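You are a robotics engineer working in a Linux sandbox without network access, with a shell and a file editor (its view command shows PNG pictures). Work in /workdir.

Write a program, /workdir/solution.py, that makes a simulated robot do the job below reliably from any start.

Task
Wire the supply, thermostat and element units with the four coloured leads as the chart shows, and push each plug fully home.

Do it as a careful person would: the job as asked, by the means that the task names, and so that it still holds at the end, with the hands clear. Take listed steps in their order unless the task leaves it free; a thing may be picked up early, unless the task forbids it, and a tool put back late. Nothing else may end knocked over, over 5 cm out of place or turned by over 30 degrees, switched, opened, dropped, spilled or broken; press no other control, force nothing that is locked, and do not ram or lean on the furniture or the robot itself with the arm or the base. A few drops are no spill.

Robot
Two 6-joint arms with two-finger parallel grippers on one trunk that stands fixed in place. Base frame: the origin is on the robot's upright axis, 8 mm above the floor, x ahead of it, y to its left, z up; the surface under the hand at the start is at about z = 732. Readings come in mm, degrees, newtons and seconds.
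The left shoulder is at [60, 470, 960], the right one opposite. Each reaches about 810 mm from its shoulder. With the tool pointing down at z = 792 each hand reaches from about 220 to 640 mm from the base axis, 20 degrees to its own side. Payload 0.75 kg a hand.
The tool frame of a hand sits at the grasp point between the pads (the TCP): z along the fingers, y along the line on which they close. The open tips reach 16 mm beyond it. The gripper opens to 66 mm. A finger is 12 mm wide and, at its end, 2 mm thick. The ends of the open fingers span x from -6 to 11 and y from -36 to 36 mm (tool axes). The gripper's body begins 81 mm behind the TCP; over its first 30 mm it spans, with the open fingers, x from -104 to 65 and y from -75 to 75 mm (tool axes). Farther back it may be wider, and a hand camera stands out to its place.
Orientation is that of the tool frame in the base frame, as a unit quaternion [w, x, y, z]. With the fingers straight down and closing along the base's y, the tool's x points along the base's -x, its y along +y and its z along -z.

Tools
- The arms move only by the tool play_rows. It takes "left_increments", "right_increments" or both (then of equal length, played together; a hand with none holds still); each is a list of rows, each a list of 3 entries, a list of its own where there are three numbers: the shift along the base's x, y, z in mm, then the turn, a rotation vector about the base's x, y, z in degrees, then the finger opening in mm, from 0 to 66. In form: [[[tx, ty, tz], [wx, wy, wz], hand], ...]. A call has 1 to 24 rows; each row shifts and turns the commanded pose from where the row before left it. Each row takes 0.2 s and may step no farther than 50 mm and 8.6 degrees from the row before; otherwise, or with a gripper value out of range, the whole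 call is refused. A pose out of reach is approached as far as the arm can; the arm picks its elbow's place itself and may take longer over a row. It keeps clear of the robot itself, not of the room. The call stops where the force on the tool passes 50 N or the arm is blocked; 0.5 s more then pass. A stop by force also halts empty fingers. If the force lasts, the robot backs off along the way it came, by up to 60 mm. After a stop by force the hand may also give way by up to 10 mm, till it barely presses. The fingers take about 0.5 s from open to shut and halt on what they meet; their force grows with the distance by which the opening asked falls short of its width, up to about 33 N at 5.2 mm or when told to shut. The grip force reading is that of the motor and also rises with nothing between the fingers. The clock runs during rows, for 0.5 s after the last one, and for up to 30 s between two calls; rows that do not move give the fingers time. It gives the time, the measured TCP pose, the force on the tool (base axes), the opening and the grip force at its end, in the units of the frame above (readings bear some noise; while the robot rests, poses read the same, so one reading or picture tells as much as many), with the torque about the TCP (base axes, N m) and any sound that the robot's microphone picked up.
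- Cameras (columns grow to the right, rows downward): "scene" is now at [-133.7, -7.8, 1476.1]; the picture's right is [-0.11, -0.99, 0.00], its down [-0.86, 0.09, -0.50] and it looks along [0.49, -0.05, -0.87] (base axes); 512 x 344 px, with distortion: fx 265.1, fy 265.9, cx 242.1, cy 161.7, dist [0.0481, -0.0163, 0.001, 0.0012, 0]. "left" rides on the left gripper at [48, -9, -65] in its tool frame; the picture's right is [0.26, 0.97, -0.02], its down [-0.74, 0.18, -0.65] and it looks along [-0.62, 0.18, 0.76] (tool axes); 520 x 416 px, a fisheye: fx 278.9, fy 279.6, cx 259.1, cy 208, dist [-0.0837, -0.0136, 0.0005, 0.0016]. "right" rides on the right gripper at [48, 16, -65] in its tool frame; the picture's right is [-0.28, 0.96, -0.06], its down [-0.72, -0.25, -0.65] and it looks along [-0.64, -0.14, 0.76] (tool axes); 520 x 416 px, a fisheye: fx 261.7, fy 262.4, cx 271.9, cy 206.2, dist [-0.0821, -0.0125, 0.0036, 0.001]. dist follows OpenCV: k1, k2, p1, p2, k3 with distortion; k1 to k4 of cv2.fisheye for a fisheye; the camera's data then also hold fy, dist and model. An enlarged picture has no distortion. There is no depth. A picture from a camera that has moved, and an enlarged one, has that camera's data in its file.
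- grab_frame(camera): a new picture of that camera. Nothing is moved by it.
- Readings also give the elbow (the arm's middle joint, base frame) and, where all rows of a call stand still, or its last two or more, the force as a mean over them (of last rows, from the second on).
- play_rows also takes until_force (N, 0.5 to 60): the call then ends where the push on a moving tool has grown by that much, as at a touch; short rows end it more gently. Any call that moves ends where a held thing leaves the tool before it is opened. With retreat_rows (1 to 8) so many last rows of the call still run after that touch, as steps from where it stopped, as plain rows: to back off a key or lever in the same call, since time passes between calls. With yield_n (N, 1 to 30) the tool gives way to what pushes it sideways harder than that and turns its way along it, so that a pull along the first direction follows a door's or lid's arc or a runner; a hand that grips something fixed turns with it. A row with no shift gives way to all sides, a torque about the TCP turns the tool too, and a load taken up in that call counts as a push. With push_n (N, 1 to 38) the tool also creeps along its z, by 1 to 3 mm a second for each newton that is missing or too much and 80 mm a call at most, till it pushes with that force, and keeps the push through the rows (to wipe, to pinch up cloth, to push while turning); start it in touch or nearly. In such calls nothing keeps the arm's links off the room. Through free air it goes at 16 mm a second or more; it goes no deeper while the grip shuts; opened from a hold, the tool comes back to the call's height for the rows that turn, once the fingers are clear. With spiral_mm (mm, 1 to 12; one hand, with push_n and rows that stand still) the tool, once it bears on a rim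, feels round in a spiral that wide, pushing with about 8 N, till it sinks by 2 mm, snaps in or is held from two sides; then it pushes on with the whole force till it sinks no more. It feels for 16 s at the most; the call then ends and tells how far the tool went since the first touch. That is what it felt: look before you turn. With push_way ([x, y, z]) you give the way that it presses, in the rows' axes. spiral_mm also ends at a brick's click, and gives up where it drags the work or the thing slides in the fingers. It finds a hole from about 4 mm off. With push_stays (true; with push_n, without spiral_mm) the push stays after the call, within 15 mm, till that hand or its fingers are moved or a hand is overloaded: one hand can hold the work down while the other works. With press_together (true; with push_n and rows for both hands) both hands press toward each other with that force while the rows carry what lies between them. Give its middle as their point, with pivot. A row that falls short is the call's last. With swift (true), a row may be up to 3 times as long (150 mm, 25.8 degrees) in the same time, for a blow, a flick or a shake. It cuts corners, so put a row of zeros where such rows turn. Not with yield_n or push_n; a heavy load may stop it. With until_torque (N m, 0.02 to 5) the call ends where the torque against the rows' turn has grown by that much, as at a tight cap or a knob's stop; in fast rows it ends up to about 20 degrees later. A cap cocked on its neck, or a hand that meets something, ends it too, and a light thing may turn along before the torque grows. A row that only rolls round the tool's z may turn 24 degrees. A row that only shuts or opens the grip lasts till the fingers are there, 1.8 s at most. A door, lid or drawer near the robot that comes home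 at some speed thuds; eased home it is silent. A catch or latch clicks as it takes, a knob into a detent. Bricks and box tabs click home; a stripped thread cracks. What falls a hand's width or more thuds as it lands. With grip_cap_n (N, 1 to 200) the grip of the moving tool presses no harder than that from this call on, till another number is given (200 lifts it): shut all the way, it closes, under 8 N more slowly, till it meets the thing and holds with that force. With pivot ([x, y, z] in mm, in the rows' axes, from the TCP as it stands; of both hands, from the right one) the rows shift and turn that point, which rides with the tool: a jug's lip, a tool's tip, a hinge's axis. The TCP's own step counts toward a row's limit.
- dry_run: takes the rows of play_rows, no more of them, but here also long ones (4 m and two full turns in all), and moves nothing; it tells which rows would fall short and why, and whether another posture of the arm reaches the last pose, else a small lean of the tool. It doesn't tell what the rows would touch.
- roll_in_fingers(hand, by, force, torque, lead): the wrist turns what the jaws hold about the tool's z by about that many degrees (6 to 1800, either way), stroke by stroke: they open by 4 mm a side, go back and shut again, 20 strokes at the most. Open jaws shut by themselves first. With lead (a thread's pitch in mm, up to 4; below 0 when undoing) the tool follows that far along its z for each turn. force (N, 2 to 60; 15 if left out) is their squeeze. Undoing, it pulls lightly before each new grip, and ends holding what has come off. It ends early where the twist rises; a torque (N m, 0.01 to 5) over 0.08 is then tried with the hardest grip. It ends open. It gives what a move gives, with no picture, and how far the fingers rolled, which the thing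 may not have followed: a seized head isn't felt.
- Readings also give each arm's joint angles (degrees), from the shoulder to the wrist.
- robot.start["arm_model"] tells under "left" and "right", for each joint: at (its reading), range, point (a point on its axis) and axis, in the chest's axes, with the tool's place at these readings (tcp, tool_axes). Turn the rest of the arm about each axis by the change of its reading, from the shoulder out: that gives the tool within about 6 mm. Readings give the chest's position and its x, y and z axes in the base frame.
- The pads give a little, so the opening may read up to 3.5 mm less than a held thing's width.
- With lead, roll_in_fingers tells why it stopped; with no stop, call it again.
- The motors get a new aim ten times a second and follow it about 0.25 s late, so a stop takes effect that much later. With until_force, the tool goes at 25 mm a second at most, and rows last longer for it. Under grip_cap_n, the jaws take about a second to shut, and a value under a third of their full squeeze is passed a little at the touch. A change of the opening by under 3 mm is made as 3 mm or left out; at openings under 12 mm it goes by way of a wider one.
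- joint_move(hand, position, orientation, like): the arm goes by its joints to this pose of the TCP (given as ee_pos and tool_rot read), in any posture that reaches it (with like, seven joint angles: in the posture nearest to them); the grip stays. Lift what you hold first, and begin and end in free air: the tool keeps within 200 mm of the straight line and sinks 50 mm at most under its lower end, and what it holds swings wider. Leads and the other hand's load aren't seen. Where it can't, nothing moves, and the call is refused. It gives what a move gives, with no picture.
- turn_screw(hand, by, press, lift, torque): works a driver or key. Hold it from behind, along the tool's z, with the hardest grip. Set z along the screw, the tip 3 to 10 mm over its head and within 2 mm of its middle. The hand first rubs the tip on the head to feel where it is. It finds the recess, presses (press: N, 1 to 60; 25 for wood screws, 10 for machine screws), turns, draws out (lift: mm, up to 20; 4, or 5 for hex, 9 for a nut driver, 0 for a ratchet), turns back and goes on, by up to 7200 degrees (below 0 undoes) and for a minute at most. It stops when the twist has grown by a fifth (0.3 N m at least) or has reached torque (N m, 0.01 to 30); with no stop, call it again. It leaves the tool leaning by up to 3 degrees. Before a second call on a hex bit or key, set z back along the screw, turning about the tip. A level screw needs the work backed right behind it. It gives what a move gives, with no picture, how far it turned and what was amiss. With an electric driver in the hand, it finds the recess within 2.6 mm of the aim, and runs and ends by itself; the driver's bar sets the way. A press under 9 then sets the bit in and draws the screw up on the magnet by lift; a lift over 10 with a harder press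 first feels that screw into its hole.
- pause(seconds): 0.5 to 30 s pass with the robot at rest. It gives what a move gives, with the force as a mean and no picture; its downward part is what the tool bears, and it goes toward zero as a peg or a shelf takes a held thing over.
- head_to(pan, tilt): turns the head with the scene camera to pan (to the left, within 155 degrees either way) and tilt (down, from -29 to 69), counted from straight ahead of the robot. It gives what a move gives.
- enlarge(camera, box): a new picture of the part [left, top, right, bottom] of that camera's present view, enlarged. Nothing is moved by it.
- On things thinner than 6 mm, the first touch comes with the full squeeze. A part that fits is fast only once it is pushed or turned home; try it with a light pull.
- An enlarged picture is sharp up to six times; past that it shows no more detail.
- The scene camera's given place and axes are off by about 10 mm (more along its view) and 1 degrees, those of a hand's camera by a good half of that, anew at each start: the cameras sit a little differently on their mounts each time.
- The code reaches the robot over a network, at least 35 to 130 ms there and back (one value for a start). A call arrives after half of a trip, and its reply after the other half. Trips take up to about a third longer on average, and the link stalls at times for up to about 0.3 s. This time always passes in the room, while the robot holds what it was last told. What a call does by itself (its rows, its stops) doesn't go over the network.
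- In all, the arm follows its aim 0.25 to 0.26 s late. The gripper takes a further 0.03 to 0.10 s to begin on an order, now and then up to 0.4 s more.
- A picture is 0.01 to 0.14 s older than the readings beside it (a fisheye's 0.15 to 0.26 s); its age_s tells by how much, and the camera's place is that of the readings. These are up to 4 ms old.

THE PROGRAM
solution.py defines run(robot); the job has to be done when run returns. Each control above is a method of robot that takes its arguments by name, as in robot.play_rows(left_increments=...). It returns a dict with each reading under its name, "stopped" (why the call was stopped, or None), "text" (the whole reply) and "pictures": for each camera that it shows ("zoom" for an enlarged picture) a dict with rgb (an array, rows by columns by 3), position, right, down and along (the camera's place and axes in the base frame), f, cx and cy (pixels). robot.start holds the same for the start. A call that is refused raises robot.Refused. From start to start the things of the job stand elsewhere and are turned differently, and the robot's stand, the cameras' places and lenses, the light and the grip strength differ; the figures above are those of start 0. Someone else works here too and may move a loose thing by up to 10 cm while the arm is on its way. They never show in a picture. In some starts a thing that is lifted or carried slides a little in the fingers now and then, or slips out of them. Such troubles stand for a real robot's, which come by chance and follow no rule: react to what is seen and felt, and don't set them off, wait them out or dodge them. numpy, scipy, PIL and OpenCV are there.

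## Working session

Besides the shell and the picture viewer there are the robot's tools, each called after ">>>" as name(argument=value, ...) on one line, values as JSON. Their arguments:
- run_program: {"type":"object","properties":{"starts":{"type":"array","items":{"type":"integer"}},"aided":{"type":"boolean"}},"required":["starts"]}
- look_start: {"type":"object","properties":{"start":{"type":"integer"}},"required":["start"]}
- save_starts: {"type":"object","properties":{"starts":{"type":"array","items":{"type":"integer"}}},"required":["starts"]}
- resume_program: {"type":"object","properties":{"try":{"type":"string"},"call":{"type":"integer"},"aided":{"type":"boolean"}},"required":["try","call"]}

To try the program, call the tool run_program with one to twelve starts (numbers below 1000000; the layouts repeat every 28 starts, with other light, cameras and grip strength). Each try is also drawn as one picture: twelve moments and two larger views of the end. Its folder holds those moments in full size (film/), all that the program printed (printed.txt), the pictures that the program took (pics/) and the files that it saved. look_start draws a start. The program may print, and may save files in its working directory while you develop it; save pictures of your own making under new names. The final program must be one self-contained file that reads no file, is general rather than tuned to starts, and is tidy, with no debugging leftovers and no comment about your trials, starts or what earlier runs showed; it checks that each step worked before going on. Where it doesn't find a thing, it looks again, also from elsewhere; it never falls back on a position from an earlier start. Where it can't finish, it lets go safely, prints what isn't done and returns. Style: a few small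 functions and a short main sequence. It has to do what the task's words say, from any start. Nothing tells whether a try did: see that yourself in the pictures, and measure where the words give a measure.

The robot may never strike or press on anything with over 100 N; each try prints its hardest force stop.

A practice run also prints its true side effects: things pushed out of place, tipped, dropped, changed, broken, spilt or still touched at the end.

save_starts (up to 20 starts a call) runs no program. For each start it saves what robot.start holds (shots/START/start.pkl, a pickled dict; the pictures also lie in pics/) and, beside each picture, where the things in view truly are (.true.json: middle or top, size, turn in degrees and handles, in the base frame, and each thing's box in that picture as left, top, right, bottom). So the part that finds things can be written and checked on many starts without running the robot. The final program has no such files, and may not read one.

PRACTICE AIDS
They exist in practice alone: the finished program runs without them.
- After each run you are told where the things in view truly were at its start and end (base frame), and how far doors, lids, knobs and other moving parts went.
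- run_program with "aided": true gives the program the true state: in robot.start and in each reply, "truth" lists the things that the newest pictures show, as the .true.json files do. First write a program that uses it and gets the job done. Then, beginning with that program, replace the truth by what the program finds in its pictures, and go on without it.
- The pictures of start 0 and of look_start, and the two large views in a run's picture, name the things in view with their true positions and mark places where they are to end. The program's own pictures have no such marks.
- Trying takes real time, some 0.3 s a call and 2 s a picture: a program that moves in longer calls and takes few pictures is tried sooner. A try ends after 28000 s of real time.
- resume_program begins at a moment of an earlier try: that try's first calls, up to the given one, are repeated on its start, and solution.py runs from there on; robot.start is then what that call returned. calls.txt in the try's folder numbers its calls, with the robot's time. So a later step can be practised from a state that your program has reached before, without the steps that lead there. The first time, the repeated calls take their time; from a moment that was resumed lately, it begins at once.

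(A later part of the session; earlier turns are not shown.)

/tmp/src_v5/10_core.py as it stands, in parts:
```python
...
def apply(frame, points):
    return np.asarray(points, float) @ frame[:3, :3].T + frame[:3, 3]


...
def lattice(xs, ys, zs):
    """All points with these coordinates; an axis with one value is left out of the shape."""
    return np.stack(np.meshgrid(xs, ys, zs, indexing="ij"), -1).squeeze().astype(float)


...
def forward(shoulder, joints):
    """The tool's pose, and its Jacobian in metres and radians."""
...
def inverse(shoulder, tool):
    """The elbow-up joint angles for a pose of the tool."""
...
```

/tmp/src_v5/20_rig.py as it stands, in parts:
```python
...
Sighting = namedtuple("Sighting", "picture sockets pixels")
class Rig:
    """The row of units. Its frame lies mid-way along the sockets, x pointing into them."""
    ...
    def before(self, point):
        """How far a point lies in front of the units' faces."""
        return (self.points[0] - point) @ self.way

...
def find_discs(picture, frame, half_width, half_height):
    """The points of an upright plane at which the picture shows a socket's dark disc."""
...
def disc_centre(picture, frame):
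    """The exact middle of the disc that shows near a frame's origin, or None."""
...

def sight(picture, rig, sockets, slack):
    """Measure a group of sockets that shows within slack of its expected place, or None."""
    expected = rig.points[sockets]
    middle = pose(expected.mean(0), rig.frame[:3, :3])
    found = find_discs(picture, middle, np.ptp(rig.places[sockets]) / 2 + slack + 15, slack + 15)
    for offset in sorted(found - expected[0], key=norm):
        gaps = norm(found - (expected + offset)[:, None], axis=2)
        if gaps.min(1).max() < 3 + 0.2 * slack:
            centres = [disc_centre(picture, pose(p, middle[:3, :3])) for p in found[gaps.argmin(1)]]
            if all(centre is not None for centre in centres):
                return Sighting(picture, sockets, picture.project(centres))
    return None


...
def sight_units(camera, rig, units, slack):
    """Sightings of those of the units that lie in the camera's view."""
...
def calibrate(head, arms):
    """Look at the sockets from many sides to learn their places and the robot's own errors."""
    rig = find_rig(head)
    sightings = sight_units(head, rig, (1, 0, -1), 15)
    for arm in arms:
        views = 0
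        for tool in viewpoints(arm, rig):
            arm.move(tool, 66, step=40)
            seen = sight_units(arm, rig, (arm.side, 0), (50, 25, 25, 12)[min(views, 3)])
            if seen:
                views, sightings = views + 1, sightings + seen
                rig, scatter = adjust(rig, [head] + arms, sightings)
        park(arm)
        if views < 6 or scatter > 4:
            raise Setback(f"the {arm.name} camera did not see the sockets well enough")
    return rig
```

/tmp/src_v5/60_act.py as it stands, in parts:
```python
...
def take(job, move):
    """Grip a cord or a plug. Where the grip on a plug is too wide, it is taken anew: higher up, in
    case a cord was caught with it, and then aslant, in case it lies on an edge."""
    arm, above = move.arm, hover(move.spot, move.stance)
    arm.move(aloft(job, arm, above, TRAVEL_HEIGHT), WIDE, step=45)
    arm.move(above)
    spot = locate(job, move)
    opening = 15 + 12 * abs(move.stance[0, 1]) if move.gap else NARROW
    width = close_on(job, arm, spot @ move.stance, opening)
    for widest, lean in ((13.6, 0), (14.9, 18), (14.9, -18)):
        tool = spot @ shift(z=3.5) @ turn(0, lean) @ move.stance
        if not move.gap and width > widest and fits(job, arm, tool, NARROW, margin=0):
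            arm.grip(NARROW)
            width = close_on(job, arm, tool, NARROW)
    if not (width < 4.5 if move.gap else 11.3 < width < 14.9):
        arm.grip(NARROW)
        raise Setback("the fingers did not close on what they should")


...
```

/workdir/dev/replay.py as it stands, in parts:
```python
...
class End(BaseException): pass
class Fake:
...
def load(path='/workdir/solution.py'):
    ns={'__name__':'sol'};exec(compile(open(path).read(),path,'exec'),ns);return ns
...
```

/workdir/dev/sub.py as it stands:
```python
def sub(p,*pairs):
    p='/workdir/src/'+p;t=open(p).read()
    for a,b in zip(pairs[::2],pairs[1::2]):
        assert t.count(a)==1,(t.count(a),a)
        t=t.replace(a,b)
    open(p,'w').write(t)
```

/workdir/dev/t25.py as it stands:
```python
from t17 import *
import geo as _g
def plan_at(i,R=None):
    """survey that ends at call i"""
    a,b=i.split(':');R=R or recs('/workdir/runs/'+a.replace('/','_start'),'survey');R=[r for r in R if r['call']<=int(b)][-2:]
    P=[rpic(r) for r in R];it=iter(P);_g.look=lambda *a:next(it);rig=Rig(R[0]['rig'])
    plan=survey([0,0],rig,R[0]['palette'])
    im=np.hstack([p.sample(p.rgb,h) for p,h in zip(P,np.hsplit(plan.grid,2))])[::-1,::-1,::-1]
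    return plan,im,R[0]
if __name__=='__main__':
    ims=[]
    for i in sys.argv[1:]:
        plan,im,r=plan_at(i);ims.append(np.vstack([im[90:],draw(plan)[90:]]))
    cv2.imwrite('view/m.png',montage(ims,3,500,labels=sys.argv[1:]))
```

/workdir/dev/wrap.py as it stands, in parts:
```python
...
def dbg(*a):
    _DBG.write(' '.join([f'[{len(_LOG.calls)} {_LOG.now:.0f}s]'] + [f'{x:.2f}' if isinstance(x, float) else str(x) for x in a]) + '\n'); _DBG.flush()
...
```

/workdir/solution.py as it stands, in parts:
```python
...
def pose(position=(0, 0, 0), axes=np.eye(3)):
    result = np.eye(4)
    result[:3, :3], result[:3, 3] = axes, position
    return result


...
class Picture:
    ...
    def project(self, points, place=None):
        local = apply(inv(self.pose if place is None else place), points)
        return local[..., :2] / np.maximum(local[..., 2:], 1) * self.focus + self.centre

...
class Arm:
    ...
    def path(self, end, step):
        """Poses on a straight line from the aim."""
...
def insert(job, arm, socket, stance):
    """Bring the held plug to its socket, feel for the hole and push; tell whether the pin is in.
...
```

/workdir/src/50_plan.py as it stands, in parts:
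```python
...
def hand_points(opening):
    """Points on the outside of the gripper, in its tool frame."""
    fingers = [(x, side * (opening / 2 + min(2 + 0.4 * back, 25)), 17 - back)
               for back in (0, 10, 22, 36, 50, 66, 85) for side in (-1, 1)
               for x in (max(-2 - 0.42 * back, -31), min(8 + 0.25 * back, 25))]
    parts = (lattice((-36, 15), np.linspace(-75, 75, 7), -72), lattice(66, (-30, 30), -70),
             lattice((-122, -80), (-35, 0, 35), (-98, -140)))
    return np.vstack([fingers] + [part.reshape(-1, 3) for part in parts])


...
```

View /workdir/view/m.png

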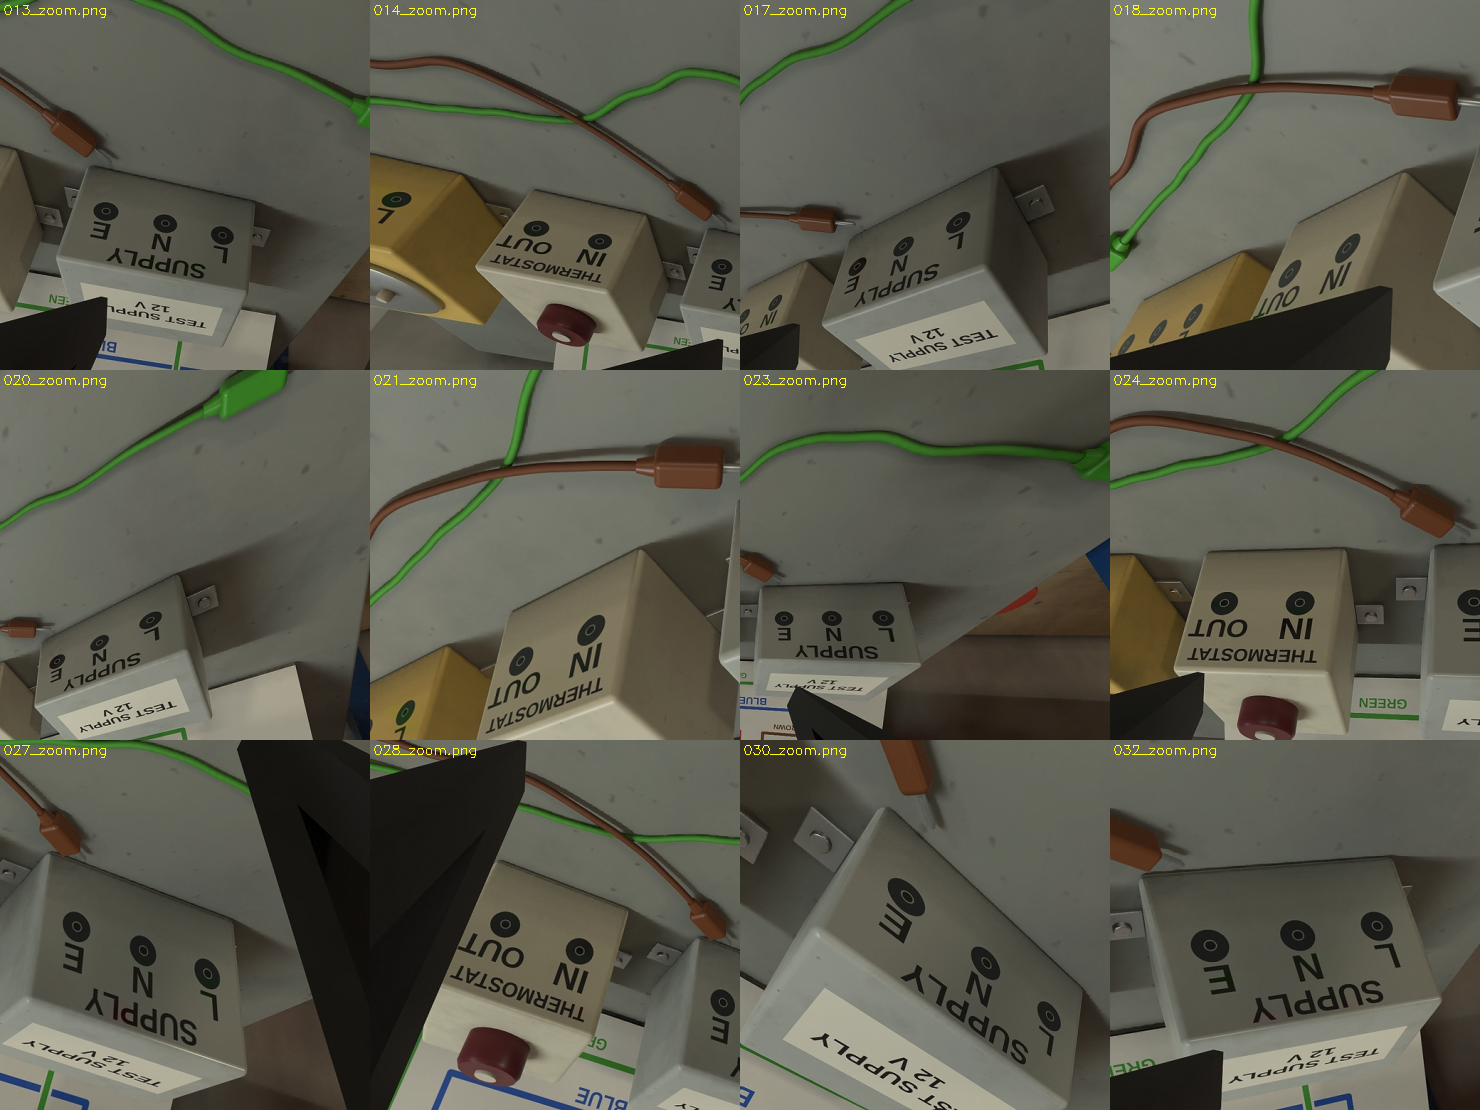

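```bash
cd /workdir && cat > dev/t47.py <<'E'
"""first-view offsets of the sockets on the assumed plane"""
import sys,io; sys.path.insert(0,'dev')
from replay import *
for d in sys.argv[1:]:
    ns=load(d+'/solution.py'); out=[]
    si=ns['sight']
    def si2(p,rig,s,slack):
        r=si(p,rig,s,slack)
        if slack==50:
            w=si(p,rig,s,80); t='?'
            if w:
                px=w.pixels.mean(0); ray=p.pose[:3,:3]@np.r_[(px-p.centre)/p.focus,1]; e=p.pose[:3,3]
                q=e+ray*((rig.points[0]-e)@rig.way)/(ray@rig.way)
                t=((q-rig.points[s].mean(0))@rig.frame[:3,:3])[1:].round()
            out.append(f" {p.camera.name[0]}{len(s)}{'+' if r else '-'}{t}")
        return r
    def stop(*a): raise End('')
    ns.update(sight=si2,read_chart=stop)
    try: ns['run'](Fake(d,out=io.StringIO()))
    except End as e: pass
    print(d[-8:],''.join(out))
E
python3 dev/t47.py runs/042_start* runs/041_start*
```

```text
Looking again: the left camera did not see the sockets well enough.
start101  l3-? l2-? l3-? l2-? l3-? l2-? l3-? l2-? l3-? l2+[-20.  34.] l3+[-17.  12.] l2+[-14.  12.] r3+[-6. -3.] r2-?
start102  l3+[-6. 17.] l2+[2. 9.] r3-? r2+[ -7. -10.]
start104  l3+[ 4. 25.] l2+[ 7. 25.] r3+[-12. -10.] r2+[-10. -10.]
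start105  l3+[-7.  7.] l2+[-12.  15.] r3-? r3-? r2+[-15.  14.]
start106  l3+[-6.  9.] r3+[ 7. 14.]
start107  l3+[-3.  0.] r3+[14.  6.]
start109  l3-[ -8. -26.] l2+[-25. -10.] r3+[-24. -15.] r2+[-17. -15.]
start110  l3-[ -5. -49.] l3+[-19. -24.] l2+[-38. -14.] r3+[  0. -12.] r2+[ 10. -19.]
_start91  l3+[28. 27.] l2+[38. 30.] r3-? r3-? r2-? r3-[-14.   9.] r2+[ -7. -19.]
_start92  l3+[ 34. -20.] r3+[ -7. -31.] r2+[  9. -37.]
_start93  l3+[ 0. 18.] r3+[ 20. -34.] r2+[ 37. -23.]
_start96  l3+[-7. -8.] l2+[ 0. 10.] r3+[6. 5.]
_start56  l3+[ -8. -13.] r3+[-8. -2.]
_start57  l3+[14. 12.] r3-? r2+[16.  9.]
_start66  l3+[ 6. 14.] l2+[15. 17.] r3+[ 6. -2.] r2+[9. 9.]
_start67  l3-[ -3. -38.] l2+[-26. -33.] r3+[ 2. -9.] r2+[  8. -30.]
_start69  l3+[-9.  9.] r3+[ 23. -17.]
_start70  l3+[-10.  -4.] l2+[-16. -17.] r3-? r3-? r2-? r3-? r2+[-11.  27.]
_start71  l3+[ 3. 31.] l2+[19. 27.] r3+[-11. -24.] r2+[  6. -38.]
_start72  l3+[ 10. -43.] l2+[  2. -34.] r3+[-11. -38.] r2+[  1. -29.]
Looking again: the left arm fell short.
_start73  l3+[-17.  18.] l3+[-7. -0.] r3+[-10.  -8.] r2+[-25.   9.]
_start75  l3-[-10. -34.] l2+[-11.  -7.] r3+[ -3. -27.] r2+[ 10. -15.]
_start80  l3+[  5. -33.] l2+[  4. -14.] r3+[-33. -32.] r2+[-29. -28.]
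_start83  l3+[  1. -13.] r3+[17. 26.] r2+[12. 11.]
```

```bash
cd /workdir && python3 - <<'E'
import sys; sys.path.insert(0,'dev')
from sub import sub
sub('20_rig.py','''def sight(picture, rig, sockets, slack):
    """Measure a group of sockets that shows within slack of its expected place, or None."""
    expected = rig.points[sockets]
    middle = pose(expected.mean(0), rig.frame[:3, :3])
    found = find_discs(picture, middle, np.ptp(rig.places[sockets]) / 2 + slack + 15, slack + 15)
    for offset in sorted(found - expected[0], key=norm):
        gaps = norm(found - (expected + offset)[:, None], axis=2)
        if gaps.min(1).max() < 3 + 0.2 * slack:
            centres = [disc_centre(picture, pose(p, middle[:3, :3])) for p in found[gaps.argmin(1)]]
            if all(centre is not None for centre in centres):
                return Sighting(picture, sockets, picture.project(centres))
    return None
''','''def disc_rows(picture, axes, expected, slack):
    """Rows of discs that are spaced like the expected points and show within slack of them."""
    half_width = norm(expected[-1] - expected[0]) / 2
    found = find_discs(picture, pose(expected.mean(0), axes), half_width + slack + 15, slack + 15)
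    for offset in sorted(found - expected[0], key=norm):
        gaps = norm(found - (expected + offset)[:, None], axis=2)
        if gaps.min(1).max() < 3 + 0.15 * slack:
            yield found[gaps.argmin(1)]


def sight(picture, rig, sockets, slack):
    """Measure a group of sockets, which may be nearer or farther than expected, or give None."""
    expected, axes = rig.points[sockets], rig.frame[:3, :3]
    step = (expected.mean(0) - picture.pose[:3, 3]) * slack / 500
    for farther in (0, -1, 1, -2, 2):
        for row in disc_rows(picture, axes, expected + farther * step, slack):
            centres = [disc_centre(picture, pose(point, axes)) for point in row]
            if all(centre is not None for centre in centres):
                return Sighting(picture, sockets, picture.project(centres))
    return None
''','(50, 25, 25, 12)[min(views, 3)]','(60, 30, 25, 12)[min(views, 3)]')
E
python3 dev/build.py
cat > dev/t47.py <<'E'
"""old against new sight on logged calibration pictures"""
import sys,io; sys.path.insert(0,'dev')
from replay import *
new=load()
for d in sys.argv[1:]:
    ns=load(d+'/solution.py'); out=[]
    si=ns['sight']
    def si2(p,rig,s,slack):
        r=si(p,rig,s,slack); w=new['sight'](p,rig,s,60 if slack==50 else slack)
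        if w and r: out.append('=' if abs(w.pixels-r.pixels).max()<.6 else f'!{abs(w.pixels-r.pixels).max():.1f}')
        elif w:
            px=w.pixels.mean(0); ray=p.pose[:3,:3]@np.r_[(px-p.centre)/p.focus,1]; e=p.pose[:3,3]
            q=e+ray*((rig.points[0]-e)@rig.way)/(ray@rig.way)
            out.append(f" {p.camera.name[0]}{len(s)}/{slack}{((q-rig.points[s].mean(0))@rig.frame[:3,:3])[1:].round().astype(int)}")
        else: out.append('LOST' if r else '.')
        return r
    def stop(*a): raise End('')
    ns.update(sight=si2,read_chart=stop)
    try: ns['run'](Fake(d,out=io.StringIO()))
    except End as e: pass
    print(d[-8:],''.join(out))
E
python3 dev/t47.py runs/042_start* runs/041_start*
```

```text
1384 lines
Looking again: the left camera did not see the sockets well enough.
start101 === l3/50[-24  38] l2/50[-13  35] l3/50[ 9 40] l2/50[31 38] l3/50[-7 45] l2/50[10 44] l3/50[-33  32] l2/50[-18  31] l3/50[-33  32]====..==.=...================..==.=....= r2/50[-24  13]===========..==....
start102 ================..==......==.=========..==.=..=
start104 ======.==========.== l3/12[-1  0]==.=========.=====.==....=
start105 ===========.=====.=====.= r3/50[ 4 20] r3/50[-11  26]===========.=....
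start106 ===========.==..=....=============.==.=
start107 ==============..=....==..==========.=...=
start109 === l3/50[ -8 -26]=======.====..===.==============.== r3/12[1 0]=..=
start110 === l3/50[ -5 -49]==========.=....============ r3/12[1 1].==.=.=
_start91 ===========.=====.====== r3/50[-9 23]. r2/50[ 31 -52].========..=....
_start92 ==== l3/25[15 26].==.=====.=====.========.=====.==.=
_start93 ==============.=....===.==========.==.=
_start96 ======.====.=====.==.======.====.==..=
_start56 ===============.=..======.====..=....
_start57 ==== l3/25[15 19].==========.=...= r3/50[19 22]=..==========.=..=
_start66 ======.==========.==...====.==========.==.=..=
_start67 === l3/50[ -3 -38]==.========.=..====.==========.=....=
_start69 ==========.=====.==...== r3/25[-13  24] r2/25[-25  27]=========..=...
_start70 =====..====.=====.====..= r3/50[ 4 22] r3/50[-12  36] r2/50[-28  31] r3/50[ 0 32]========..=...
_start71 ================..==.=....==============.==.=
_start72 ================..==.=. l2/12[0 0]==== r2/25[-7 13]====.=====.====..=
Looking again: the left arm fell short.
_start73 ============================.==.==============..==.=.=
_start75 ===.==.========= l3/12[ 0 -1].==.=..===============.= r3/12[1 0].=
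_start80 =================.==.=...====.========..==.=....
_start83 ================.==.==============..==.=...
```

```bash
cd /workdir && python3 - <<'E'
import sys; sys.path.insert(0,'dev')
from sub import sub
sub('20_rig.py','''            seen = sight_units(arm, rig, (arm.side, 0), (60, 30, 25, 12)[min(views, 3)])
''','''            units = (arm.side, 0) if views else (arm.side,)
            seen = sight_units(arm, rig, units, (60, 35, 25, 12)[min(views, 3)])
''')
E
python3 dev/build.py
grep -n "" runs/042_start105/dbg.txt | grep -A22 "^[0-9]*:\[357 " | grep -v adv | cut -c1-220; grep -A30 "^\[85 " runs/042_start102/dbg.txt | grep -v adv | cut -c1-200; python3 dev/t25.py 042/105:357 042/105:381 042/102:85 042/102:112
```

```text
1385 lines
234:[357 344s] next_move ===== brown 3 left DIRECT [ 355. -119.  740.  -85.] z [ 0.45  0.   -0.89] cost 68
235:[360 351s] fit_plug left [ 3.28 -2.06  0.07  3.31  0.03 -2.53] 0.44
236:[360 351s] locate [ 3.28 -2.06  0.    0.    0.   -2.53]
243:[368 359s]    grip 0 12.80
244:[368 359s] close_on [ 0.87 -0.89  1.15 -1.04 -0.6  -0.25] 13.52
245:[371 365s]   HEARD None stopped in row 9 (left hand): the force on the tool passed its limit at 50 N (the readings are from after the stop); the commanded pose is now the measured one
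246:[371 365s] carry SETBACK stopped in row 9 (left hand): the force on the tool passed its limit at 50 N (the readings are from after the stop); the commanded pose is now the measured one
247:[373 367s]    grip 30 29.40
248:[377 374s] fit_plug scene [ 0.6   0.23  0.01  0.28 -0.53 -0.45] 0.45
249:[378 374s] fit_plug scene [ 0.78 -0.14 -0.01  0.7  -0.35 -0.45] 0.47
250:[378 374s] fit_plug scene [ 0.76 -0.15  0.01  0.28 -0.59 -0.74] 0.45
251:[379 374s] fit_plug scene [ 0.35 -0.02  0.01  0.47 -0.44  0.15] 0.41
252:[379 374s] fit_plug scene [  0.26  -0.14   0.01 -11.47  -0.53  -1.51] 0.41
253:[381 374s] next_move ===== brown 3 left DIRECT [353. -93. 740. -80.] z [ 0.45  0.   -0.89] cost 49
254:[384 380s] fit_plug left [ 1.59  1.31 -0.12  2.88  0.19  0.69] 0.51
255:[384 380s] locate [1.59 1.31 0.   0.   0.   0.7 ]
[85 71s] next_move ===== brown 0 left DIRECT [388. 201. 741. 135.] z [ 0.36  0.24 -0.9 ] cost 492
[88 80s] fit_plug left [ 4.21  1.79  0.6  -2.08 -0.06  0.73] 0.46
[88 80s] locate [4.21 1.79 0.   0.   0.   0.74]
[96 87s]    grip 0 13.30
[96 87s] close_on [-0.86 -5.94  3.88  1.42 -0.83  3.16] 13.85
[97 88s]    grip 23.00 23.30
[105 96s]    grip 0 12.60
[105 96s] close_on [-0.74 -4.54  2.59  0.46 -0.94  1.47] 13.12
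[106 98s]   HEARD None stopped in row 7 (left hand): the held thing left the tool; the commanded pose is now the measured one
[106 98s] carry SETBACK stopped in row 7 (left hand): the held thing left the tool; the commanded pose is now the measured one
[107 99s]    grip 18.00 18.10
[112 106s] next_move ===== green 7 right DIRECT [ 361. -184.  741.  -75.] z [ 0.45  0.   -0.89] cost 534
[115 113s] fit_plug right [ 2.37 -1.7   0.04 -3.15 -0.86 -2.39] 0.53
[115 113s] locate [ 2.37 -1.7   0.    0.    0.   -2.36]
```

View /workdir/view/m.png

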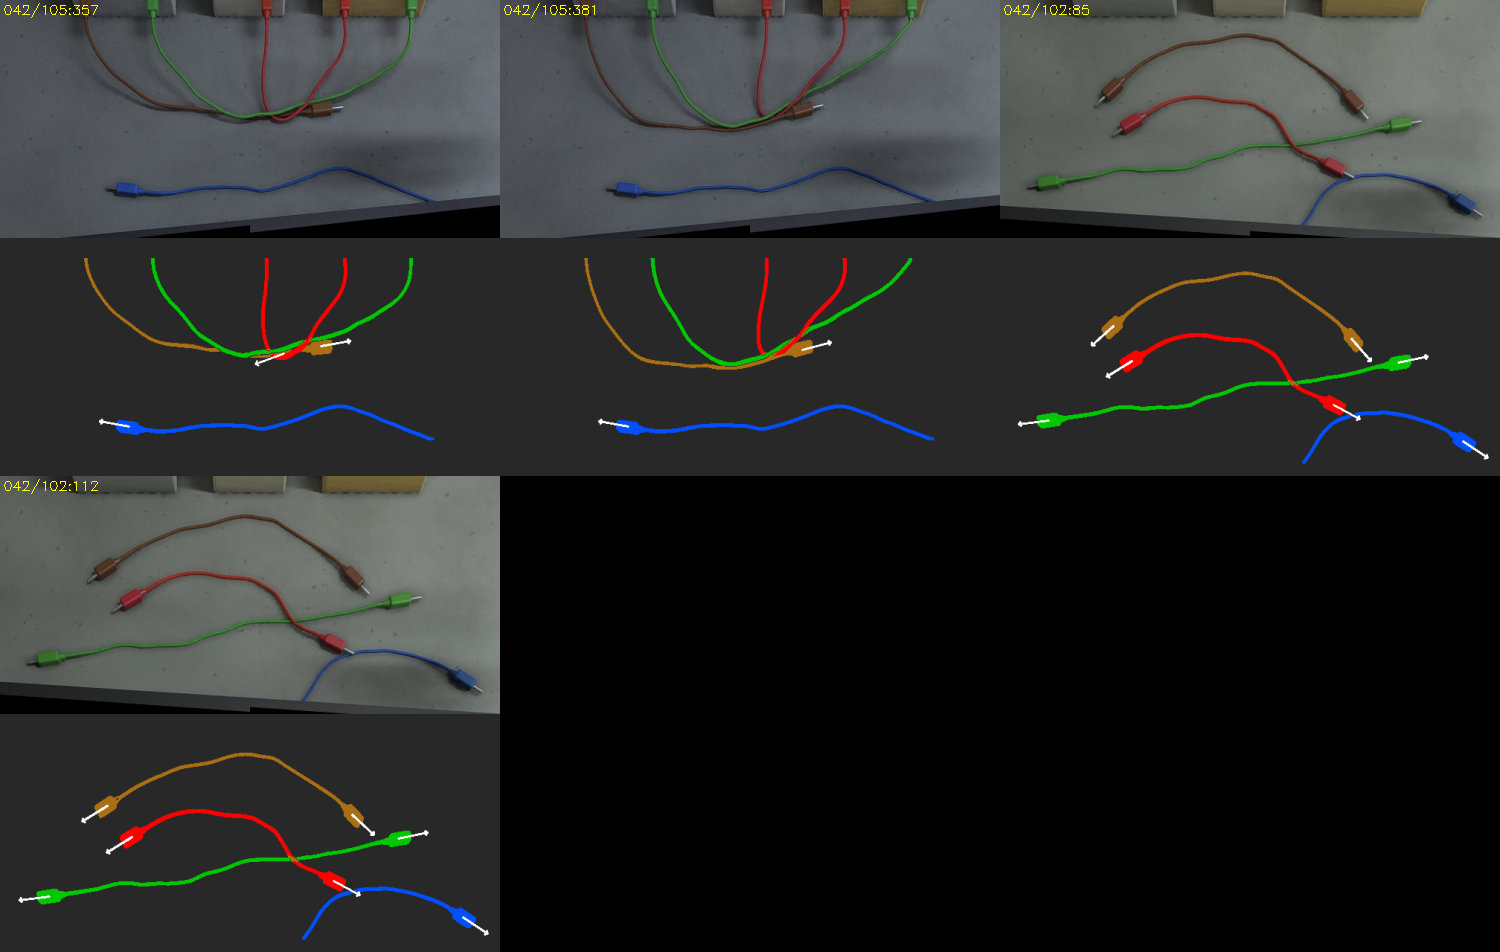

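```bash
cd /workdir && grep -A24 "^\[85 " runs/042_start102/dbg.txt | cut -c1-160; python3 - <<'E'
import pickle
s,l=pickle.load(open('/workdir/runs/042_start102/calls.pkl','rb'))
for i in range(85,106):
    n,k,r=l[i]
    if n=='play_rows': print(i+1,len(k.get('left_increments',[])),r['time_s'],r['left_ee_pos'],r['left_joint angles'],r['text'][:110].replace('\n',' '))
print(s['arm_model']['left']['range'])
E
grep calibrate runs/042_start102/dbg.txt; cat runs/04[12]_start*/dbg.txt | grep close_on | python3 -c "
import sys,re,numpy as np
v=np.array([[float(x) for x in re.search(r'close_on \[(.*?)\]',l).group(1).split()] for l in sys.stdin if 'SETBACK' not in l])
e=np.linalg.norm(v[:,:2],axis=1);print(len(e),np.percentile(e,[50,90,95,99,100]),np.percentile(v[:,2],[0,5,50,95,100]))"
```

```text
[85 71s] next_move ===== brown 0 left DIRECT [388. 201. 741. 135.] z [ 0.36  0.24 -0.9 ] cost 492
[88 80s] fit_plug left [ 4.21  1.79  0.6  -2.08 -0.06  0.73] 0.46
[88 80s] locate [4.21 1.79 0.   0.   0.   0.74]
[90 82s]    adv 0.00 [-0.67  0.99  0.12  0.31  0.15 -0.01] [-8.4  5.9  3.8] 
[91 83s]    adv 0.00 [-0.77  0.19  1.52  0.57  0.19  0.46] [-11.3   7.6   6.8] 
[92 84s]    adv 0.00 [-0.88 -1.1   2.23  0.81  0.14  1.04] [-11.7   7.8   9.6] 
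[93 84s]    adv 0.00 [-0.99 -2.49  3.33  1.11 -0.05  1.61] [-13.8   7.7  13.3] 
[94 85s]    adv 0.00 [-0.79 -3.87  4.04  1.38 -0.37  2.22] [-12.7   6.6  15.6] 
[95 86s]    adv 0.00 [-1.19 -5.05  4.05  1.54 -0.63  2.82] [-14.3   4.9  19.9] 
[96 87s]    grip 0 13.30
[96 87s] close_on [-0.86 -5.94  3.88  1.42 -0.83  3.16] 13.85
[97 88s]    grip 23.00 23.30
[99 91s]    adv 0.00 [ 1.26  0.17  1.64  0.04 -0.12 -0.08] [0.2 0.8 4.5] 
[100 92s]    adv 0.00 [ 0.35 -0.71  0.55  0.07 -0.11  0.03] [-1.7  2.5  5.3] 
[101 92s]    adv 0.00 [ 0.24 -1.    1.54  0.21 -0.17  0.16] [-2.2  1.7  6.3] 
[102 93s]    adv 0.00 [-0.26 -2.29  2.15  0.39 -0.33  0.65] [-3.7  1.2  8.3] 
[103 94s]    adv 0.00 [ 0.35 -3.08  3.76  0.52 -0.6   1.14] [-0.9 -1.2 10.7] 
[104 94s]    adv 0.00 [-0.56 -4.45  3.08  0.63 -0.87  1.54] [-3.  -1.3 13.7] 
[105 96s]    grip 0 12.60
[105 96s] close_on [-0.74 -4.54  2.59  0.46 -0.94  1.47] 13.12
[106 98s]   HEARD None stopped in row 7 (left hand): the held thing left the tool; the commanded pose is now the measured one
[106 98s] carry SETBACK stopped in row 7 (left hand): the held thing left the tool; the commanded pose is now the measured one
[107 99s]    grip 18.00 18.10
[112 106s] next_move ===== green 7 right DIRECT [ 361. -184.  741.  -75.] z [ 0.45  0.   -0.89] cost 534
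[115 113s] fit_plug right [ 2.37 -1.7   0.04 -3.15 -0.86 -2.39] 0.53
86 20 78.1 [401.9, 195.0, 850.4] [35.6, 42.7, 0.0, 69.1, 7.0, 94.3, 165.2] time_s: 78.1 left_ee_pos: [401.9, 195.0, 850.4] left_tool_rot: [0.018, 0.884, -0.405, -0.234] left_ft_force: [
87 4 79.5 [400.8, 197.0, 806.4] [35.3, 45.8, 0.0, 72.3, 7.4, 87.4, 164.4] time_s: 79.5 left_ee_pos: [400.8, 197.0, 806.4] left_tool_rot: [0.023, 0.886, -0.402, -0.228] left_ft_force: [
89 3 80.9 [386.5, 210.0, 777.7] [34.7, 45.0, 0.0, 80.2, 8.2, 79.7, 163.1] time_s: 80.9 left_ee_pos: [386.5, 210.0, 777.7] left_tool_rot: [0.032, 0.889, -0.398, -0.223] left_ft_force: [
90 3 82.0 [386.3, 210.1, 771.4] [34.7, 45.7, 0.0, 80.2, 8.2, 79.1, 163.0] time_s: 82.0 left_ee_pos: [386.3, 210.1, 771.4] left_tool_rot: [0.031, 0.889, -0.399, -0.223] left_ft_force: [
91 1 82.8 [386.2, 209.3, 770.3] [34.8, 45.9, 0.0, 80.0, 8.2, 79.1, 163.6] time_s: 82.8 left_ee_pos: [386.2, 209.3, 770.3] left_tool_rot: [0.03, 0.891, -0.395, -0.224] left_ft_force: [-
92 1 83.6 [386.1, 208.0, 768.5] [35.0, 46.2, 0.0, 79.8, 8.2, 78.9, 164.3] time_s: 83.6 left_ee_pos: [386.1, 208.0, 768.5] left_tool_rot: [0.029, 0.893, -0.39, -0.224] left_ft_force: [-
93 1 84.3 [386.0, 206.6, 767.1] [35.1, 46.5, 0.0, 79.6, 8.2, 78.8, 165.2] time_s: 84.3 left_ee_pos: [386.0, 206.6, 767.1] left_tool_rot: [0.027, 0.895, -0.385, -0.223] left_ft_force: [
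94 1 85.1 [386.2, 205.2, 765.3] [35.2, 46.6, 0.0, 79.6, 8.3, 78.3, 165.9] time_s: 85.1 left_ee_pos: [386.2, 205.2, 765.3] left_tool_rot: [0.025, 0.898, -0.38, -0.221] left_ft_force: [-
95 1 85.9 [385.8, 204.0, 762.8] [35.4, 46.9, 0.0, 79.6, 8.3, 77.9, 166.6] time_s: 85.9 left_ee_pos: [385.8, 204.0, 762.8] left_tool_rot: [0.024, 0.9, -0.375, -0.219] left_ft_force: [-1
96 2 87.0 [386.1, 203.1, 762.6] [35.4, 46.9, 0.0, 79.6, 8.4, 77.6, 166.8] time_s: 87.0 left_ee_pos: [386.1, 203.1, 762.6] left_tool_rot: [0.025, 0.902, -0.373, -0.217] left_ft_force: [
97 2 88.2 [386.1, 203.1, 762.6] [35.4, 46.9, 0.0, 79.6, 8.4, 77.6, 166.9] time_s: 88.2 left_ee_pos: [386.1, 203.1, 762.6] left_tool_rot: [0.025, 0.901, -0.373, -0.218] left_ft_force: [
98 4 89.5 [387.3, 209.8, 780.8] [34.7, 44.8, 0.0, 79.9, 8.2, 80.3, 162.9] time_s: 89.5 left_ee_pos: [387.3, 209.8, 780.8] left_tool_rot: [0.032, 0.888, -0.401, -0.223] left_ft_force: [
99 3 90.7 [388.2, 209.3, 776.4] [34.7, 45.2, 0.0, 80.0, 8.2, 79.4, 162.9] time_s: 90.7 left_ee_pos: [388.2, 209.3, 776.4] left_tool_rot: [0.032, 0.889, -0.4, -0.22] left_ft_force: [0.2
100 1 91.5 [387.3, 208.4, 772.8] [34.8, 45.6, 0.0, 80.0, 8.2, 79.0, 163.1] time_s: 91.5 left_ee_pos: [387.3, 208.4, 772.8] left_tool_rot: [0.032, 0.889, -0.399, -0.22] left_ft_force: [-
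101 1 92.2 [387.2, 208.1, 771.3] [34.9, 45.8, 0.0, 80.0, 8.2, 78.8, 163.3] time_s: 92.2 left_ee_pos: [387.2, 208.1, 771.3] left_tool_rot: [0.031, 0.89, -0.398, -0.22] left_ft_force: [-2
102 1 93.0 [386.7, 206.8, 769.4] [35.0, 46.0, 0.0, 80.0, 8.3, 78.4, 163.9] time_s: 93.0 left_ee_pos: [386.7, 206.8, 769.4] left_tool_rot: [0.03, 0.892, -0.394, -0.219] left_ft_force: [-
103 1 93.8 [387.3, 206.0, 768.5] [35.1, 46.0, 0.0, 80.0, 8.3, 78.1, 164.4] time_s: 93.8 left_ee_pos: [387.3, 206.0, 768.5] left_tool_rot: [0.029, 0.894, -0.39, -0.217] left_ft_force: [-
104 1 94.5 [386.4, 204.6, 765.3] [35.3, 46.3, 0.0, 80.1, 8.3, 77.5, 165.0] time_s: 94.5 left_ee_pos: [386.4, 204.6, 765.3] left_tool_rot: [0.028, 0.896, -0.387, -0.215] left_ft_force: [
105 2 95.7 [386.2, 204.5, 764.8] [35.3, 46.3, 0.0, 80.2, 8.3, 77.3, 164.9] time_s: 95.7 left_ee_pos: [386.2, 204.5, 764.8] left_tool_rot: [0.029, 0.896, -0.388, -0.214] left_ft_force: [
106 7 97.8 [386.6, 204.4, 828.0] [35.3, 39.4, 0.0, 79.5, 8.1, 84.8, 166.2] time_s: 97.8 left_ee_pos: [386.6, 204.4, 828.0] left_tool_rot: [0.028, 0.896, -0.387, -0.214] left_ft_force: [
[[-175.0, 175.0], [-104.0, 70.0], [0.0, 0.0], [2.0, 178.0], [-175.0, 175.0], [-105.0, 126.0], [-175.0, 175.0]]
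[80 71s] calibrate [497.22  24.98 777.64   3.43 165.28   0.96] [ 1.94 -0.06  6.09 -0.01  0.52  0.38] [ 0.39  0.19  0.2  -2.08 -1.23  0.03  0.34 -0.67  1.05  0.14  0.05  0.08] [ 1.5   0.07  0.79 -4.68 -1.66 -2.03  0.3   5.67  6.58 -0.46  0.04 -0.17] [ 49.75 -16.19 -64.44] [ 52.21  17.26 -64.85]
292 [1.43564645 3.22005244 3.80977959 5.54067986 8.16561694] [-3.25   -0.816   0.75    3.2535  9.1   ]
```

```bash
cd /workdir && cat > dev/t48.py <<'E'
"""clearance of the rail to the units at the end of each close_on, against its miss"""
import sys,re,pickle; sys.path.insert(0,'dev')
from replay import *
ns=load(); globals().update({k:v for k,v in ns.items() if not k.startswith('__')})
rows=[]
for d in sys.argv[1:]:
    s,l=pickle.load(open(d+'/calls.pkl','rb')); st=pickle.load(open(d+'/states.pkl','rb')); st=st[min(st)]
    rig=Rig(st['rig'])
    for line in open(d+'/dbg.txt'):
        m=re.match(r'\[(\d+) .*close_on \[(.*?)\]',line)
        if not m: continue
        i=int(m.group(1))-1; e=np.array(m.group(2).split(),float); n,k,r=l[i-1]
        a=0 if 'left_increments' in k else 1; nm=('left','right')[a]; err,_,_,sh=st['arms'][a]; sh=np.array(sh)
        rd=pose(r[nm+'_ee_pos'],Rotation.from_quat(np.roll(r[nm+'_tool_rot'],-1)).as_matrix())
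        T=inv(rig.frame)@forward(sh,inverse(sh,rd)+err[:6])[0]
        def gap(P):
            p=apply(T,P.reshape(-1,3)); lo,hi=np.array((0,-238,-50)),np.array((110,238,54))
            g=norm(p-np.clip(p,lo,hi),axis=1)-np.maximum(np.minimum(p-lo,hi-p).min(1),0); return round(g.min(),1),P.reshape(-1,3)[g.argmin()].round(),p[g.argmin()].round()
        rows.append((gap(lattice((-36,-10,15),np.linspace(-75,75,7),(-72,-86,-100,-111))),gap(hand_points(23))[0],d[-7:],i+1,e.round(1)))
for r in sorted(rows,key=lambda r:r[0][0])[:14]: print(*r[0],*r[1:])
print()
for r in sorted(rows,key=lambda r:-norm(r[-1][3:]))[:14]: print(*r[0],*r[1:])
E
python3 dev/t48.py runs/04[12]_start* runs/037_start*
```

```text
-1.6 [  15.  -75. -100.] [  2. 210.  52.] 9.3 tart102 105 [-0.7 -4.5  2.6  0.5 -0.9  1.5]
-1.0 [  15.  -75. -100.] [  1. 211.  50.] 10.6 tart102 96 [-0.9 -5.9  3.9  1.4 -0.8  3.2]
-0.8 [  15.  -75. -100.] [  1. 217.  45.] 11.2 start46 85 [-1.3 -1.1 -0.   0.4  0.3  0.1]
-0.7 [  15.   75. -111.] [  2. 237.  53.] 14.2 start66 416 [ 1.3  0.1  0.2 -0.1  0.5 -0.4]
-0.3 [ 15. -50. -72.] [  0. 125.  51.] -0.3 start29 139 [-0.5 -2.9  1.8 -0.3 -0.4 -0.3]
-0.2 [ 15.  75. -72.] [   0. -139.   53.] -0.2 tart107 293 [-0.1 -0.3 -0.2 -0.1 -0.1  0.1]
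0.0 [-10.  75. -72.] [ 1. 20. 54.] 6.9 start66 95 [ 0.4 -2.4  1.4 -0.3  0.1  0.1]
0.0 [-10. -75. -72.] [ 5. 31. 54.] 5.7 tart101 139 [ 1.8  3.4  3.2  0.7 -0.4 -0.1]
0.1 [ 15.  75. -72.] [   1. -138.   54.] 0.1 tart107 302 [-0.7  0.6 -3.2  0.2 -0.1 -0.2]
0.3 [-10. -75. -72.] [ 4. 29. 54.] 6.6 tart101 148 [ 0.4 -0.6 -1.   0.7 -0.1 -0.1]
0.5 [ 15.  75. -72.] [  -1. -103.   46.] 0.5 tart107 415 [-0.5  0.6 -1.7 -0.3 -0.2  0.2]
0.7 [ 15. -75. -86.] [  1. 239.  50.] 6.9 start70 199 [-4.5 -3.2  2.9 -0.2  0.1 -0.9]
1.3 [ 15.  50. -72.] [ -1. -58.  50.] 1.3 start70 92 [ 1.1  2.1  1.3  0.3 -0.7 -0.5]
1.7 [ 15. -50. -72.] [ -2. 165.  51.] -0.8 start80 97 [ 2.5 -2.   1.7 -0.2 -0.7  0.3]

-1.0 [  15.  -75. -100.] [  1. 211.  50.] 10.6 tart102 96 [-0.9 -5.9  3.9  1.4 -0.8  3.2]
19.7 [ 15. -75. -72.] [-12.  85.  70.] 19.7 start83 239 [ 1.9 -1.8  9.1 -1.4 -2.4 -0. ]
-1.6 [  15.  -75. -100.] [  2. 210.  52.] 9.3 tart102 105 [-0.7 -4.5  2.6  0.5 -0.9  1.5]
22.8 [-10.  75. -72.] [-23. -57.  44.] 23.1 start70 242 [-0.5 -2.6  3.2 -1.6 -0.5  0.7]
54.1 [ 15. -75. -86.] [-54.   7.  50.] 54.1 start46 304 [ 3.6  2.8  5.6  1.5 -0.8  0.2]
20.2 [ 15. -75. -72.] [-20.  82.  59.] 20.2 start83 370 [ 3.9 -0.8  4.  -0.4 -1.2  1.1]
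57.6 [-36.  75. -72.] [-57. -50.  61.] 57.6 tart105 392 [ 3.4 -2.6  4.2 -1.4 -0.7 -0.1]
82.5 [-36. -75. -72.] [-82.  50.  60.] 82.5 start69 396 [ 2.4 -1.8  3.4 -1.  -1.   0.4]
28.1 [-36.  75. -72.] [-24.  -2.  68.] 28.1 start83 608 [-0.5 -0.5  0.5 -1.1 -0.8  0. ]
136.1 [  15.  -75. -100.] [-136.   78.   61.] 136.3 start56 581 [-0.4  0.6 -0.4  1.3 -0.4  0. ]
146.3 [-36.  75. -72.] [-144.   27.   80.] 146.3 start57 788 [-0.5 -1.2  1.  -1.2 -0.4 -0.4]
68.2 [-36.  75. -72.] [-68. -94.  59.] 68.2 start83 413 [ 1.8 -1.   1.7 -1.3 -0.1  0.1]
14.7 [-36. -75. -72.] [-14.  83.  59.] 14.7 start83 324 [ 1.4  2.4  3.6  0.7 -0.6  0.8]
2.8 [-36.  75. -72.] [ -0. -26.  57.] 2.8 start91 133 [ 1.5 -1.6  2.2 -0.7 -0.7 -0.7]
```

```bash
cd /workdir && python3 dev/t18.py > /tmp/before.txt 2>&1; python3 - <<'E'
import sys; sys.path.insert(0,'dev')
from sub import sub
sub('50_plan.py','''    parts = (lattice((-36, 15), np.linspace(-75, 75, 7), -72), lattice(66, (-30, 30), -70),
             lattice((-122, -80), (-35, 0, 35), (-98, -140)))
    return np.vstack([fingers] + [part.reshape(-1, 3) for part in parts])
''','''    rail = lattice((-36, -19, -2, 15), np.linspace(-75, 75, 7), (-72, -86, -100))
    camera, bracket = lattice(66, (-30, 30), -70), lattice((-122, -80), (-35, 0, 35), (-98, -140))
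    return np.vstack([np.reshape(part, (-1, 3)) for part in (fingers, rail, camera, bracket)])
''')
E
python3 dev/build.py; python3 dev/t18.py > /tmp/after.txt 2>&1; wc -l /tmp/after.txt; diff /tmp/before.txt /tmp/after.txt | cut -c1-200 | head -40; head -3 /tmp/after.txt | cut -c1-200
```

```text
1385 lines
28 /tmp/after.txt
1,28c1,28
< 0 3:rL50/202 0:l300 5:l416 7:r560 2:l561 4:l596 6:r641 1:l665 3.3
< 1 2:lL182/298 7:r341 0:l413 5:r554 3:r605 4:r663 6:r669 1:rL242/905 3.3
< 2 0:lL62/181 7:r445 3:r544 2:l549 5:r637 4:l674 1:lL0/811 6:rL0/821 3.9
< 3 0:l417 5:r429 7:r560 3:r572 2:l592 4:l597 1:l637 6:r637 2.5
< 4 7:r404 0:l473 2:l517 3:r538 4:r611 5:r629 6:r631 1:l651 2.8
< 5 0:l406 3:l542 5:l581 4:l594 7:r604 2:l607 1:l644 6:rL38/844 3.4
< 6 2:l432 0:l461 3:r573 5:r598 1:l618 7:rL0/622 4:l676 6:rL38/822! 3.0
< 7 0:l402 7:r477 2:l586 5:r601 4:l719 3:rL0/734 1:lL0/835 6:rL38/854 3.9
< 8 7:r532 3:r596 5:r625 1:l637 2:l645 0:rL38/646 4:rL38/793 6:rL38/831 3.2
< 9 6:r402 0:l412 7:r506 1:l558 2:l585 3:r593 5:r626 4:lL0/874 3.0
< 10 7:lL170/271 0:l468 2:l512 5:r514 4:l589 6:r635 1:l650 3:rL0/801 3.3
< 11 7:rL38/169 2:l437 0:l507 3:l564 6:r603 4:r612 5:r664 1:lL38/774 2.7
< 12 0:l465 7:r542 3:r544 5:r598 1:l618 2:l628 6:r633 4:r653 2.4
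< 13 3:rL0/228 4:rL134/242 5:rL0/505 7:r531 0:lL0/535 2:l645 1:lL38/805 6:rL38/819 4.9
< 14 7:rL230/265 2:l378 0:l487 3:r540 5:r630 6:r639 4:r652 1:l666 2.9
< 15 0:lL50/211 3:rL0/214 7:r420 2:l490 5:l574 4:l668 6:rL38/817 1:lL74/841 3.6
< 16 3:rL146/270 7:rL110/271 0:l390 2:l480 5:r540 1:l653 4:r667 6:rL182/884 2.6
< 17 0:rL0/186 7:r396 2:l501 3:r561 5:r600 6:r608 1:r704 4:r707 3.6
< 18 5:r526 7:r531 3:l595 4:l595 6:r629 0:lL0/641 2:l671 1:rL38/801 2.8
< 19 2:lL62/221 7:r338 0:l503 3:r559 6:r627 1:l628 5:r642 4:lL86/818 3.4
< 20 0:l398 7:r535 4:l593 3:r628 1:l648 2:l670 5:lL146/677 6:rL0/860 3.5
< 21 7:r441 4:r466 2:l480 0:l500 5:r551 3:r597 1:l646 6:rL50/840 2.6
< 22 0:l463 2:l547 3:l611 5:l629 7:rL0/631 1:l638 6:r647 4:l663 2.9
< 23 0:l398 7:r473 5:r473 4:l494 2:l564 1:l648 3:rL0/693 6:rL0/803 3.7
< 24 0:lL62/217 3:l421 5:l477 4:l553 2:l613 6:r620 7:r650 1:l694 3.2
< 25 0:l380 7:r392 2:l499 3:r526 6:r588 4:r607 1:l630 5:r652 2.7
< 26 0:l390 7:r500 2:l525 3:r603 6:r622 1:l657 5:rL50/823 4:lL50/878 3.5
< 27 7:rL0/186 2:lL38/209 0:l463 5:lL0/533 4:l553 3:r572 6:r576 1:l626 4.6
---
> 0 3:rL50/202 0:l300 5:l416 7:r560 2:l561 4:l596 6:r641 1:l665 3.4
> 1 2:lL170/299 7:r341 0:l413 5:r554 3:r605 4:r663 6:r669 1:rL242/905 3.6
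> 2 0:lL62/181 7:r445 3:r544 2:l549 5:r637 4:r675 1:lL0/811 6:rL0/827 4.1
> 3 0:l417 5:r429 7:r560 3:r572 2:l592 4:l597 1:l637 6:r637 2.7
> 4 7:r404 0:l473 2:l517 3:r538 4:r611 5:r629 6:r631 1:l651 3.6
> 5 0:l406 3:l542 5:l581 4:l594 7:r604 2:l607 1:l644 6:rL38/847 3.5
> 6 2:l432 0:l461 3:r573 5:r598 1:l618 7:rL0/622 4:l676 6:rL38/836! 3.1
> 7 0:l402 7:r477 2:l586 5:r601 4:l719 3:rL0/734 1:lL0/835 6:rL38/854 4.2
> 8 7:r532 3:r596 5:r625 1:l637 2:l645 0:rL38/646 4:rL38/793 6:rL38/831 3.5
> 9 6:r402 0:l412 7:r506 1:l558 2:l585 3:r593 5:r626 4:lL0/874 3.3
0 3:rL50/202 0:l300 5:l416 7:r560 2:l561 4:l596 6:r641 1:l665 3.4
1 2:lL170/299 7:r341 0:l413 5:r554 3:r605 4:r663 6:r669 1:rL242/905 3.6
2 0:lL62/181 7:r445 3:r544 2:l549 5:r637 4:r675 1:lL0/811 6:rL0/827 4.1
```

```bash
cd /workdir && python3 - <<'E'
for a,b in zip(open('/tmp/before.txt'),open('/tmp/after.txt')):
    A,B=set(a.split()[1:-1]),set(b.split()[1:-1])
    if A!=B: print(a.split()[0],sorted(A-B),'->',sorted(B-A))
E
```

```text
1 ['2:lL182/298'] -> ['2:lL170/299']
2 ['4:l674', '6:rL0/821'] -> ['4:r675', '6:rL0/827']
5 ['6:rL38/844'] -> ['6:rL38/847']
6 ['6:rL38/822!'] -> ['6:rL38/836!']
13 ['4:rL134/242'] -> ['4:lL98/246']
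15 ['3:rL0/214'] -> ['3:lL50/220']
17 ['0:rL0/186'] -> ['0:rL0/200']
18 ['2:l671'] -> ['2:lL38/837']
21 ['6:rL50/840'] -> ['6:rL62/846']
26 ['4:lL50/878'] -> ['4:rL86/880']
```

```bash
cd /workdir && python3 - <<'E'
import glob,re,collections
h=collections.defaultdict(list)
for f in sorted(glob.glob('runs/04[12]_start*/dbg.txt')+glob.glob('runs/03[79]_start*/dbg.txt')):
    for mv in open(f).read().split('next_move')[1:]:
        head=mv.split('\n')[0]
        if 'DIRECT' not in head and 'end=0' not in head: continue
        w=[float(x) for x in re.findall(r'close_on \[.*?\] ([\d.]+)',mv)]
        if not w: continue
        out='F' if 'passed its limit' in mv or 'blocked' in mv else 's' if 'left the tool' in mv or 'slipped' in mv else '.' if 'True' in mv or 'end=0' in head else 'x'
        h[round(w[0]*5)/5].append(out)
for k in sorted(h): print(k,''.join(h[k]))
E
```

```text
0.0 x
12.6 .x.xxx..xx........................
12.8 ..............................................................................................................................................
13.0 .....x....x.......x.......xF........................F................................
13.2 ..x.x....x....................
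13.4 ........
13.6 ....F
13.8 ........s.
14.0 .....
14.2 ..
14.4 .
14.6 ..
14.8 ....
15.0 .x.
15.8 .
16.8 x
18.0 .
18.2 xxx
```

```bash
cd /workdir && python3 - <<'E'
import sys; sys.path.insert(0,'dev')
from sub import sub
sub('60_act.py','((13.6, 0), (14.9, 18)','((13.45, 0), (14.9, 18)')
E
python3 - <<'E'
import glob
# exactly two blank lines between the parts
fs=sorted(glob.glob('/workdir/src/*.py'))
for i,f in enumerate(fs):
    t=open(f).read().strip('\n')
    open(f,'w').write(('\n\n' if i else '')+t+'\n')
E
awk 'length>100' src/*.py; python3 dev/build.py --final; python3 -m pyflakes solution.py 2>&1 | head; grep -nE "dbg|open\(|pickle|truth|TODO|start [0-9]" solution.py; python3 - <<'E'
import ast,re
t=open('/workdir/solution.py').read(); m=ast.parse(t)
names=[n.name for n in ast.walk(m) if isinstance(n,(ast.FunctionDef,ast.ClassDef))]+[x.id for n in m.body if isinstance(n,ast.Assign) for x in ast.walk(n.targets[0]) if isinstance(x,ast.Name)]+[a.asname or a.name for n in m.body if isinstance(n,(ast.Import,ast.ImportFrom)) for a in n.names]
print('unused',[n for n in names if len(re.findall(r'\b'+n+r'\b',t))<2], 'triple blank' if '\n\n\n\n' in t else '')
E
rm -rf /tmp/src_v6; cp -r src /tmp/src_v6; md5sum solution.py
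```

```text
1285 lines
python3.13: No module named pyflakes
unused ['run'] 
f91514bc05f63169cab6567cbc847779  solution.py
```

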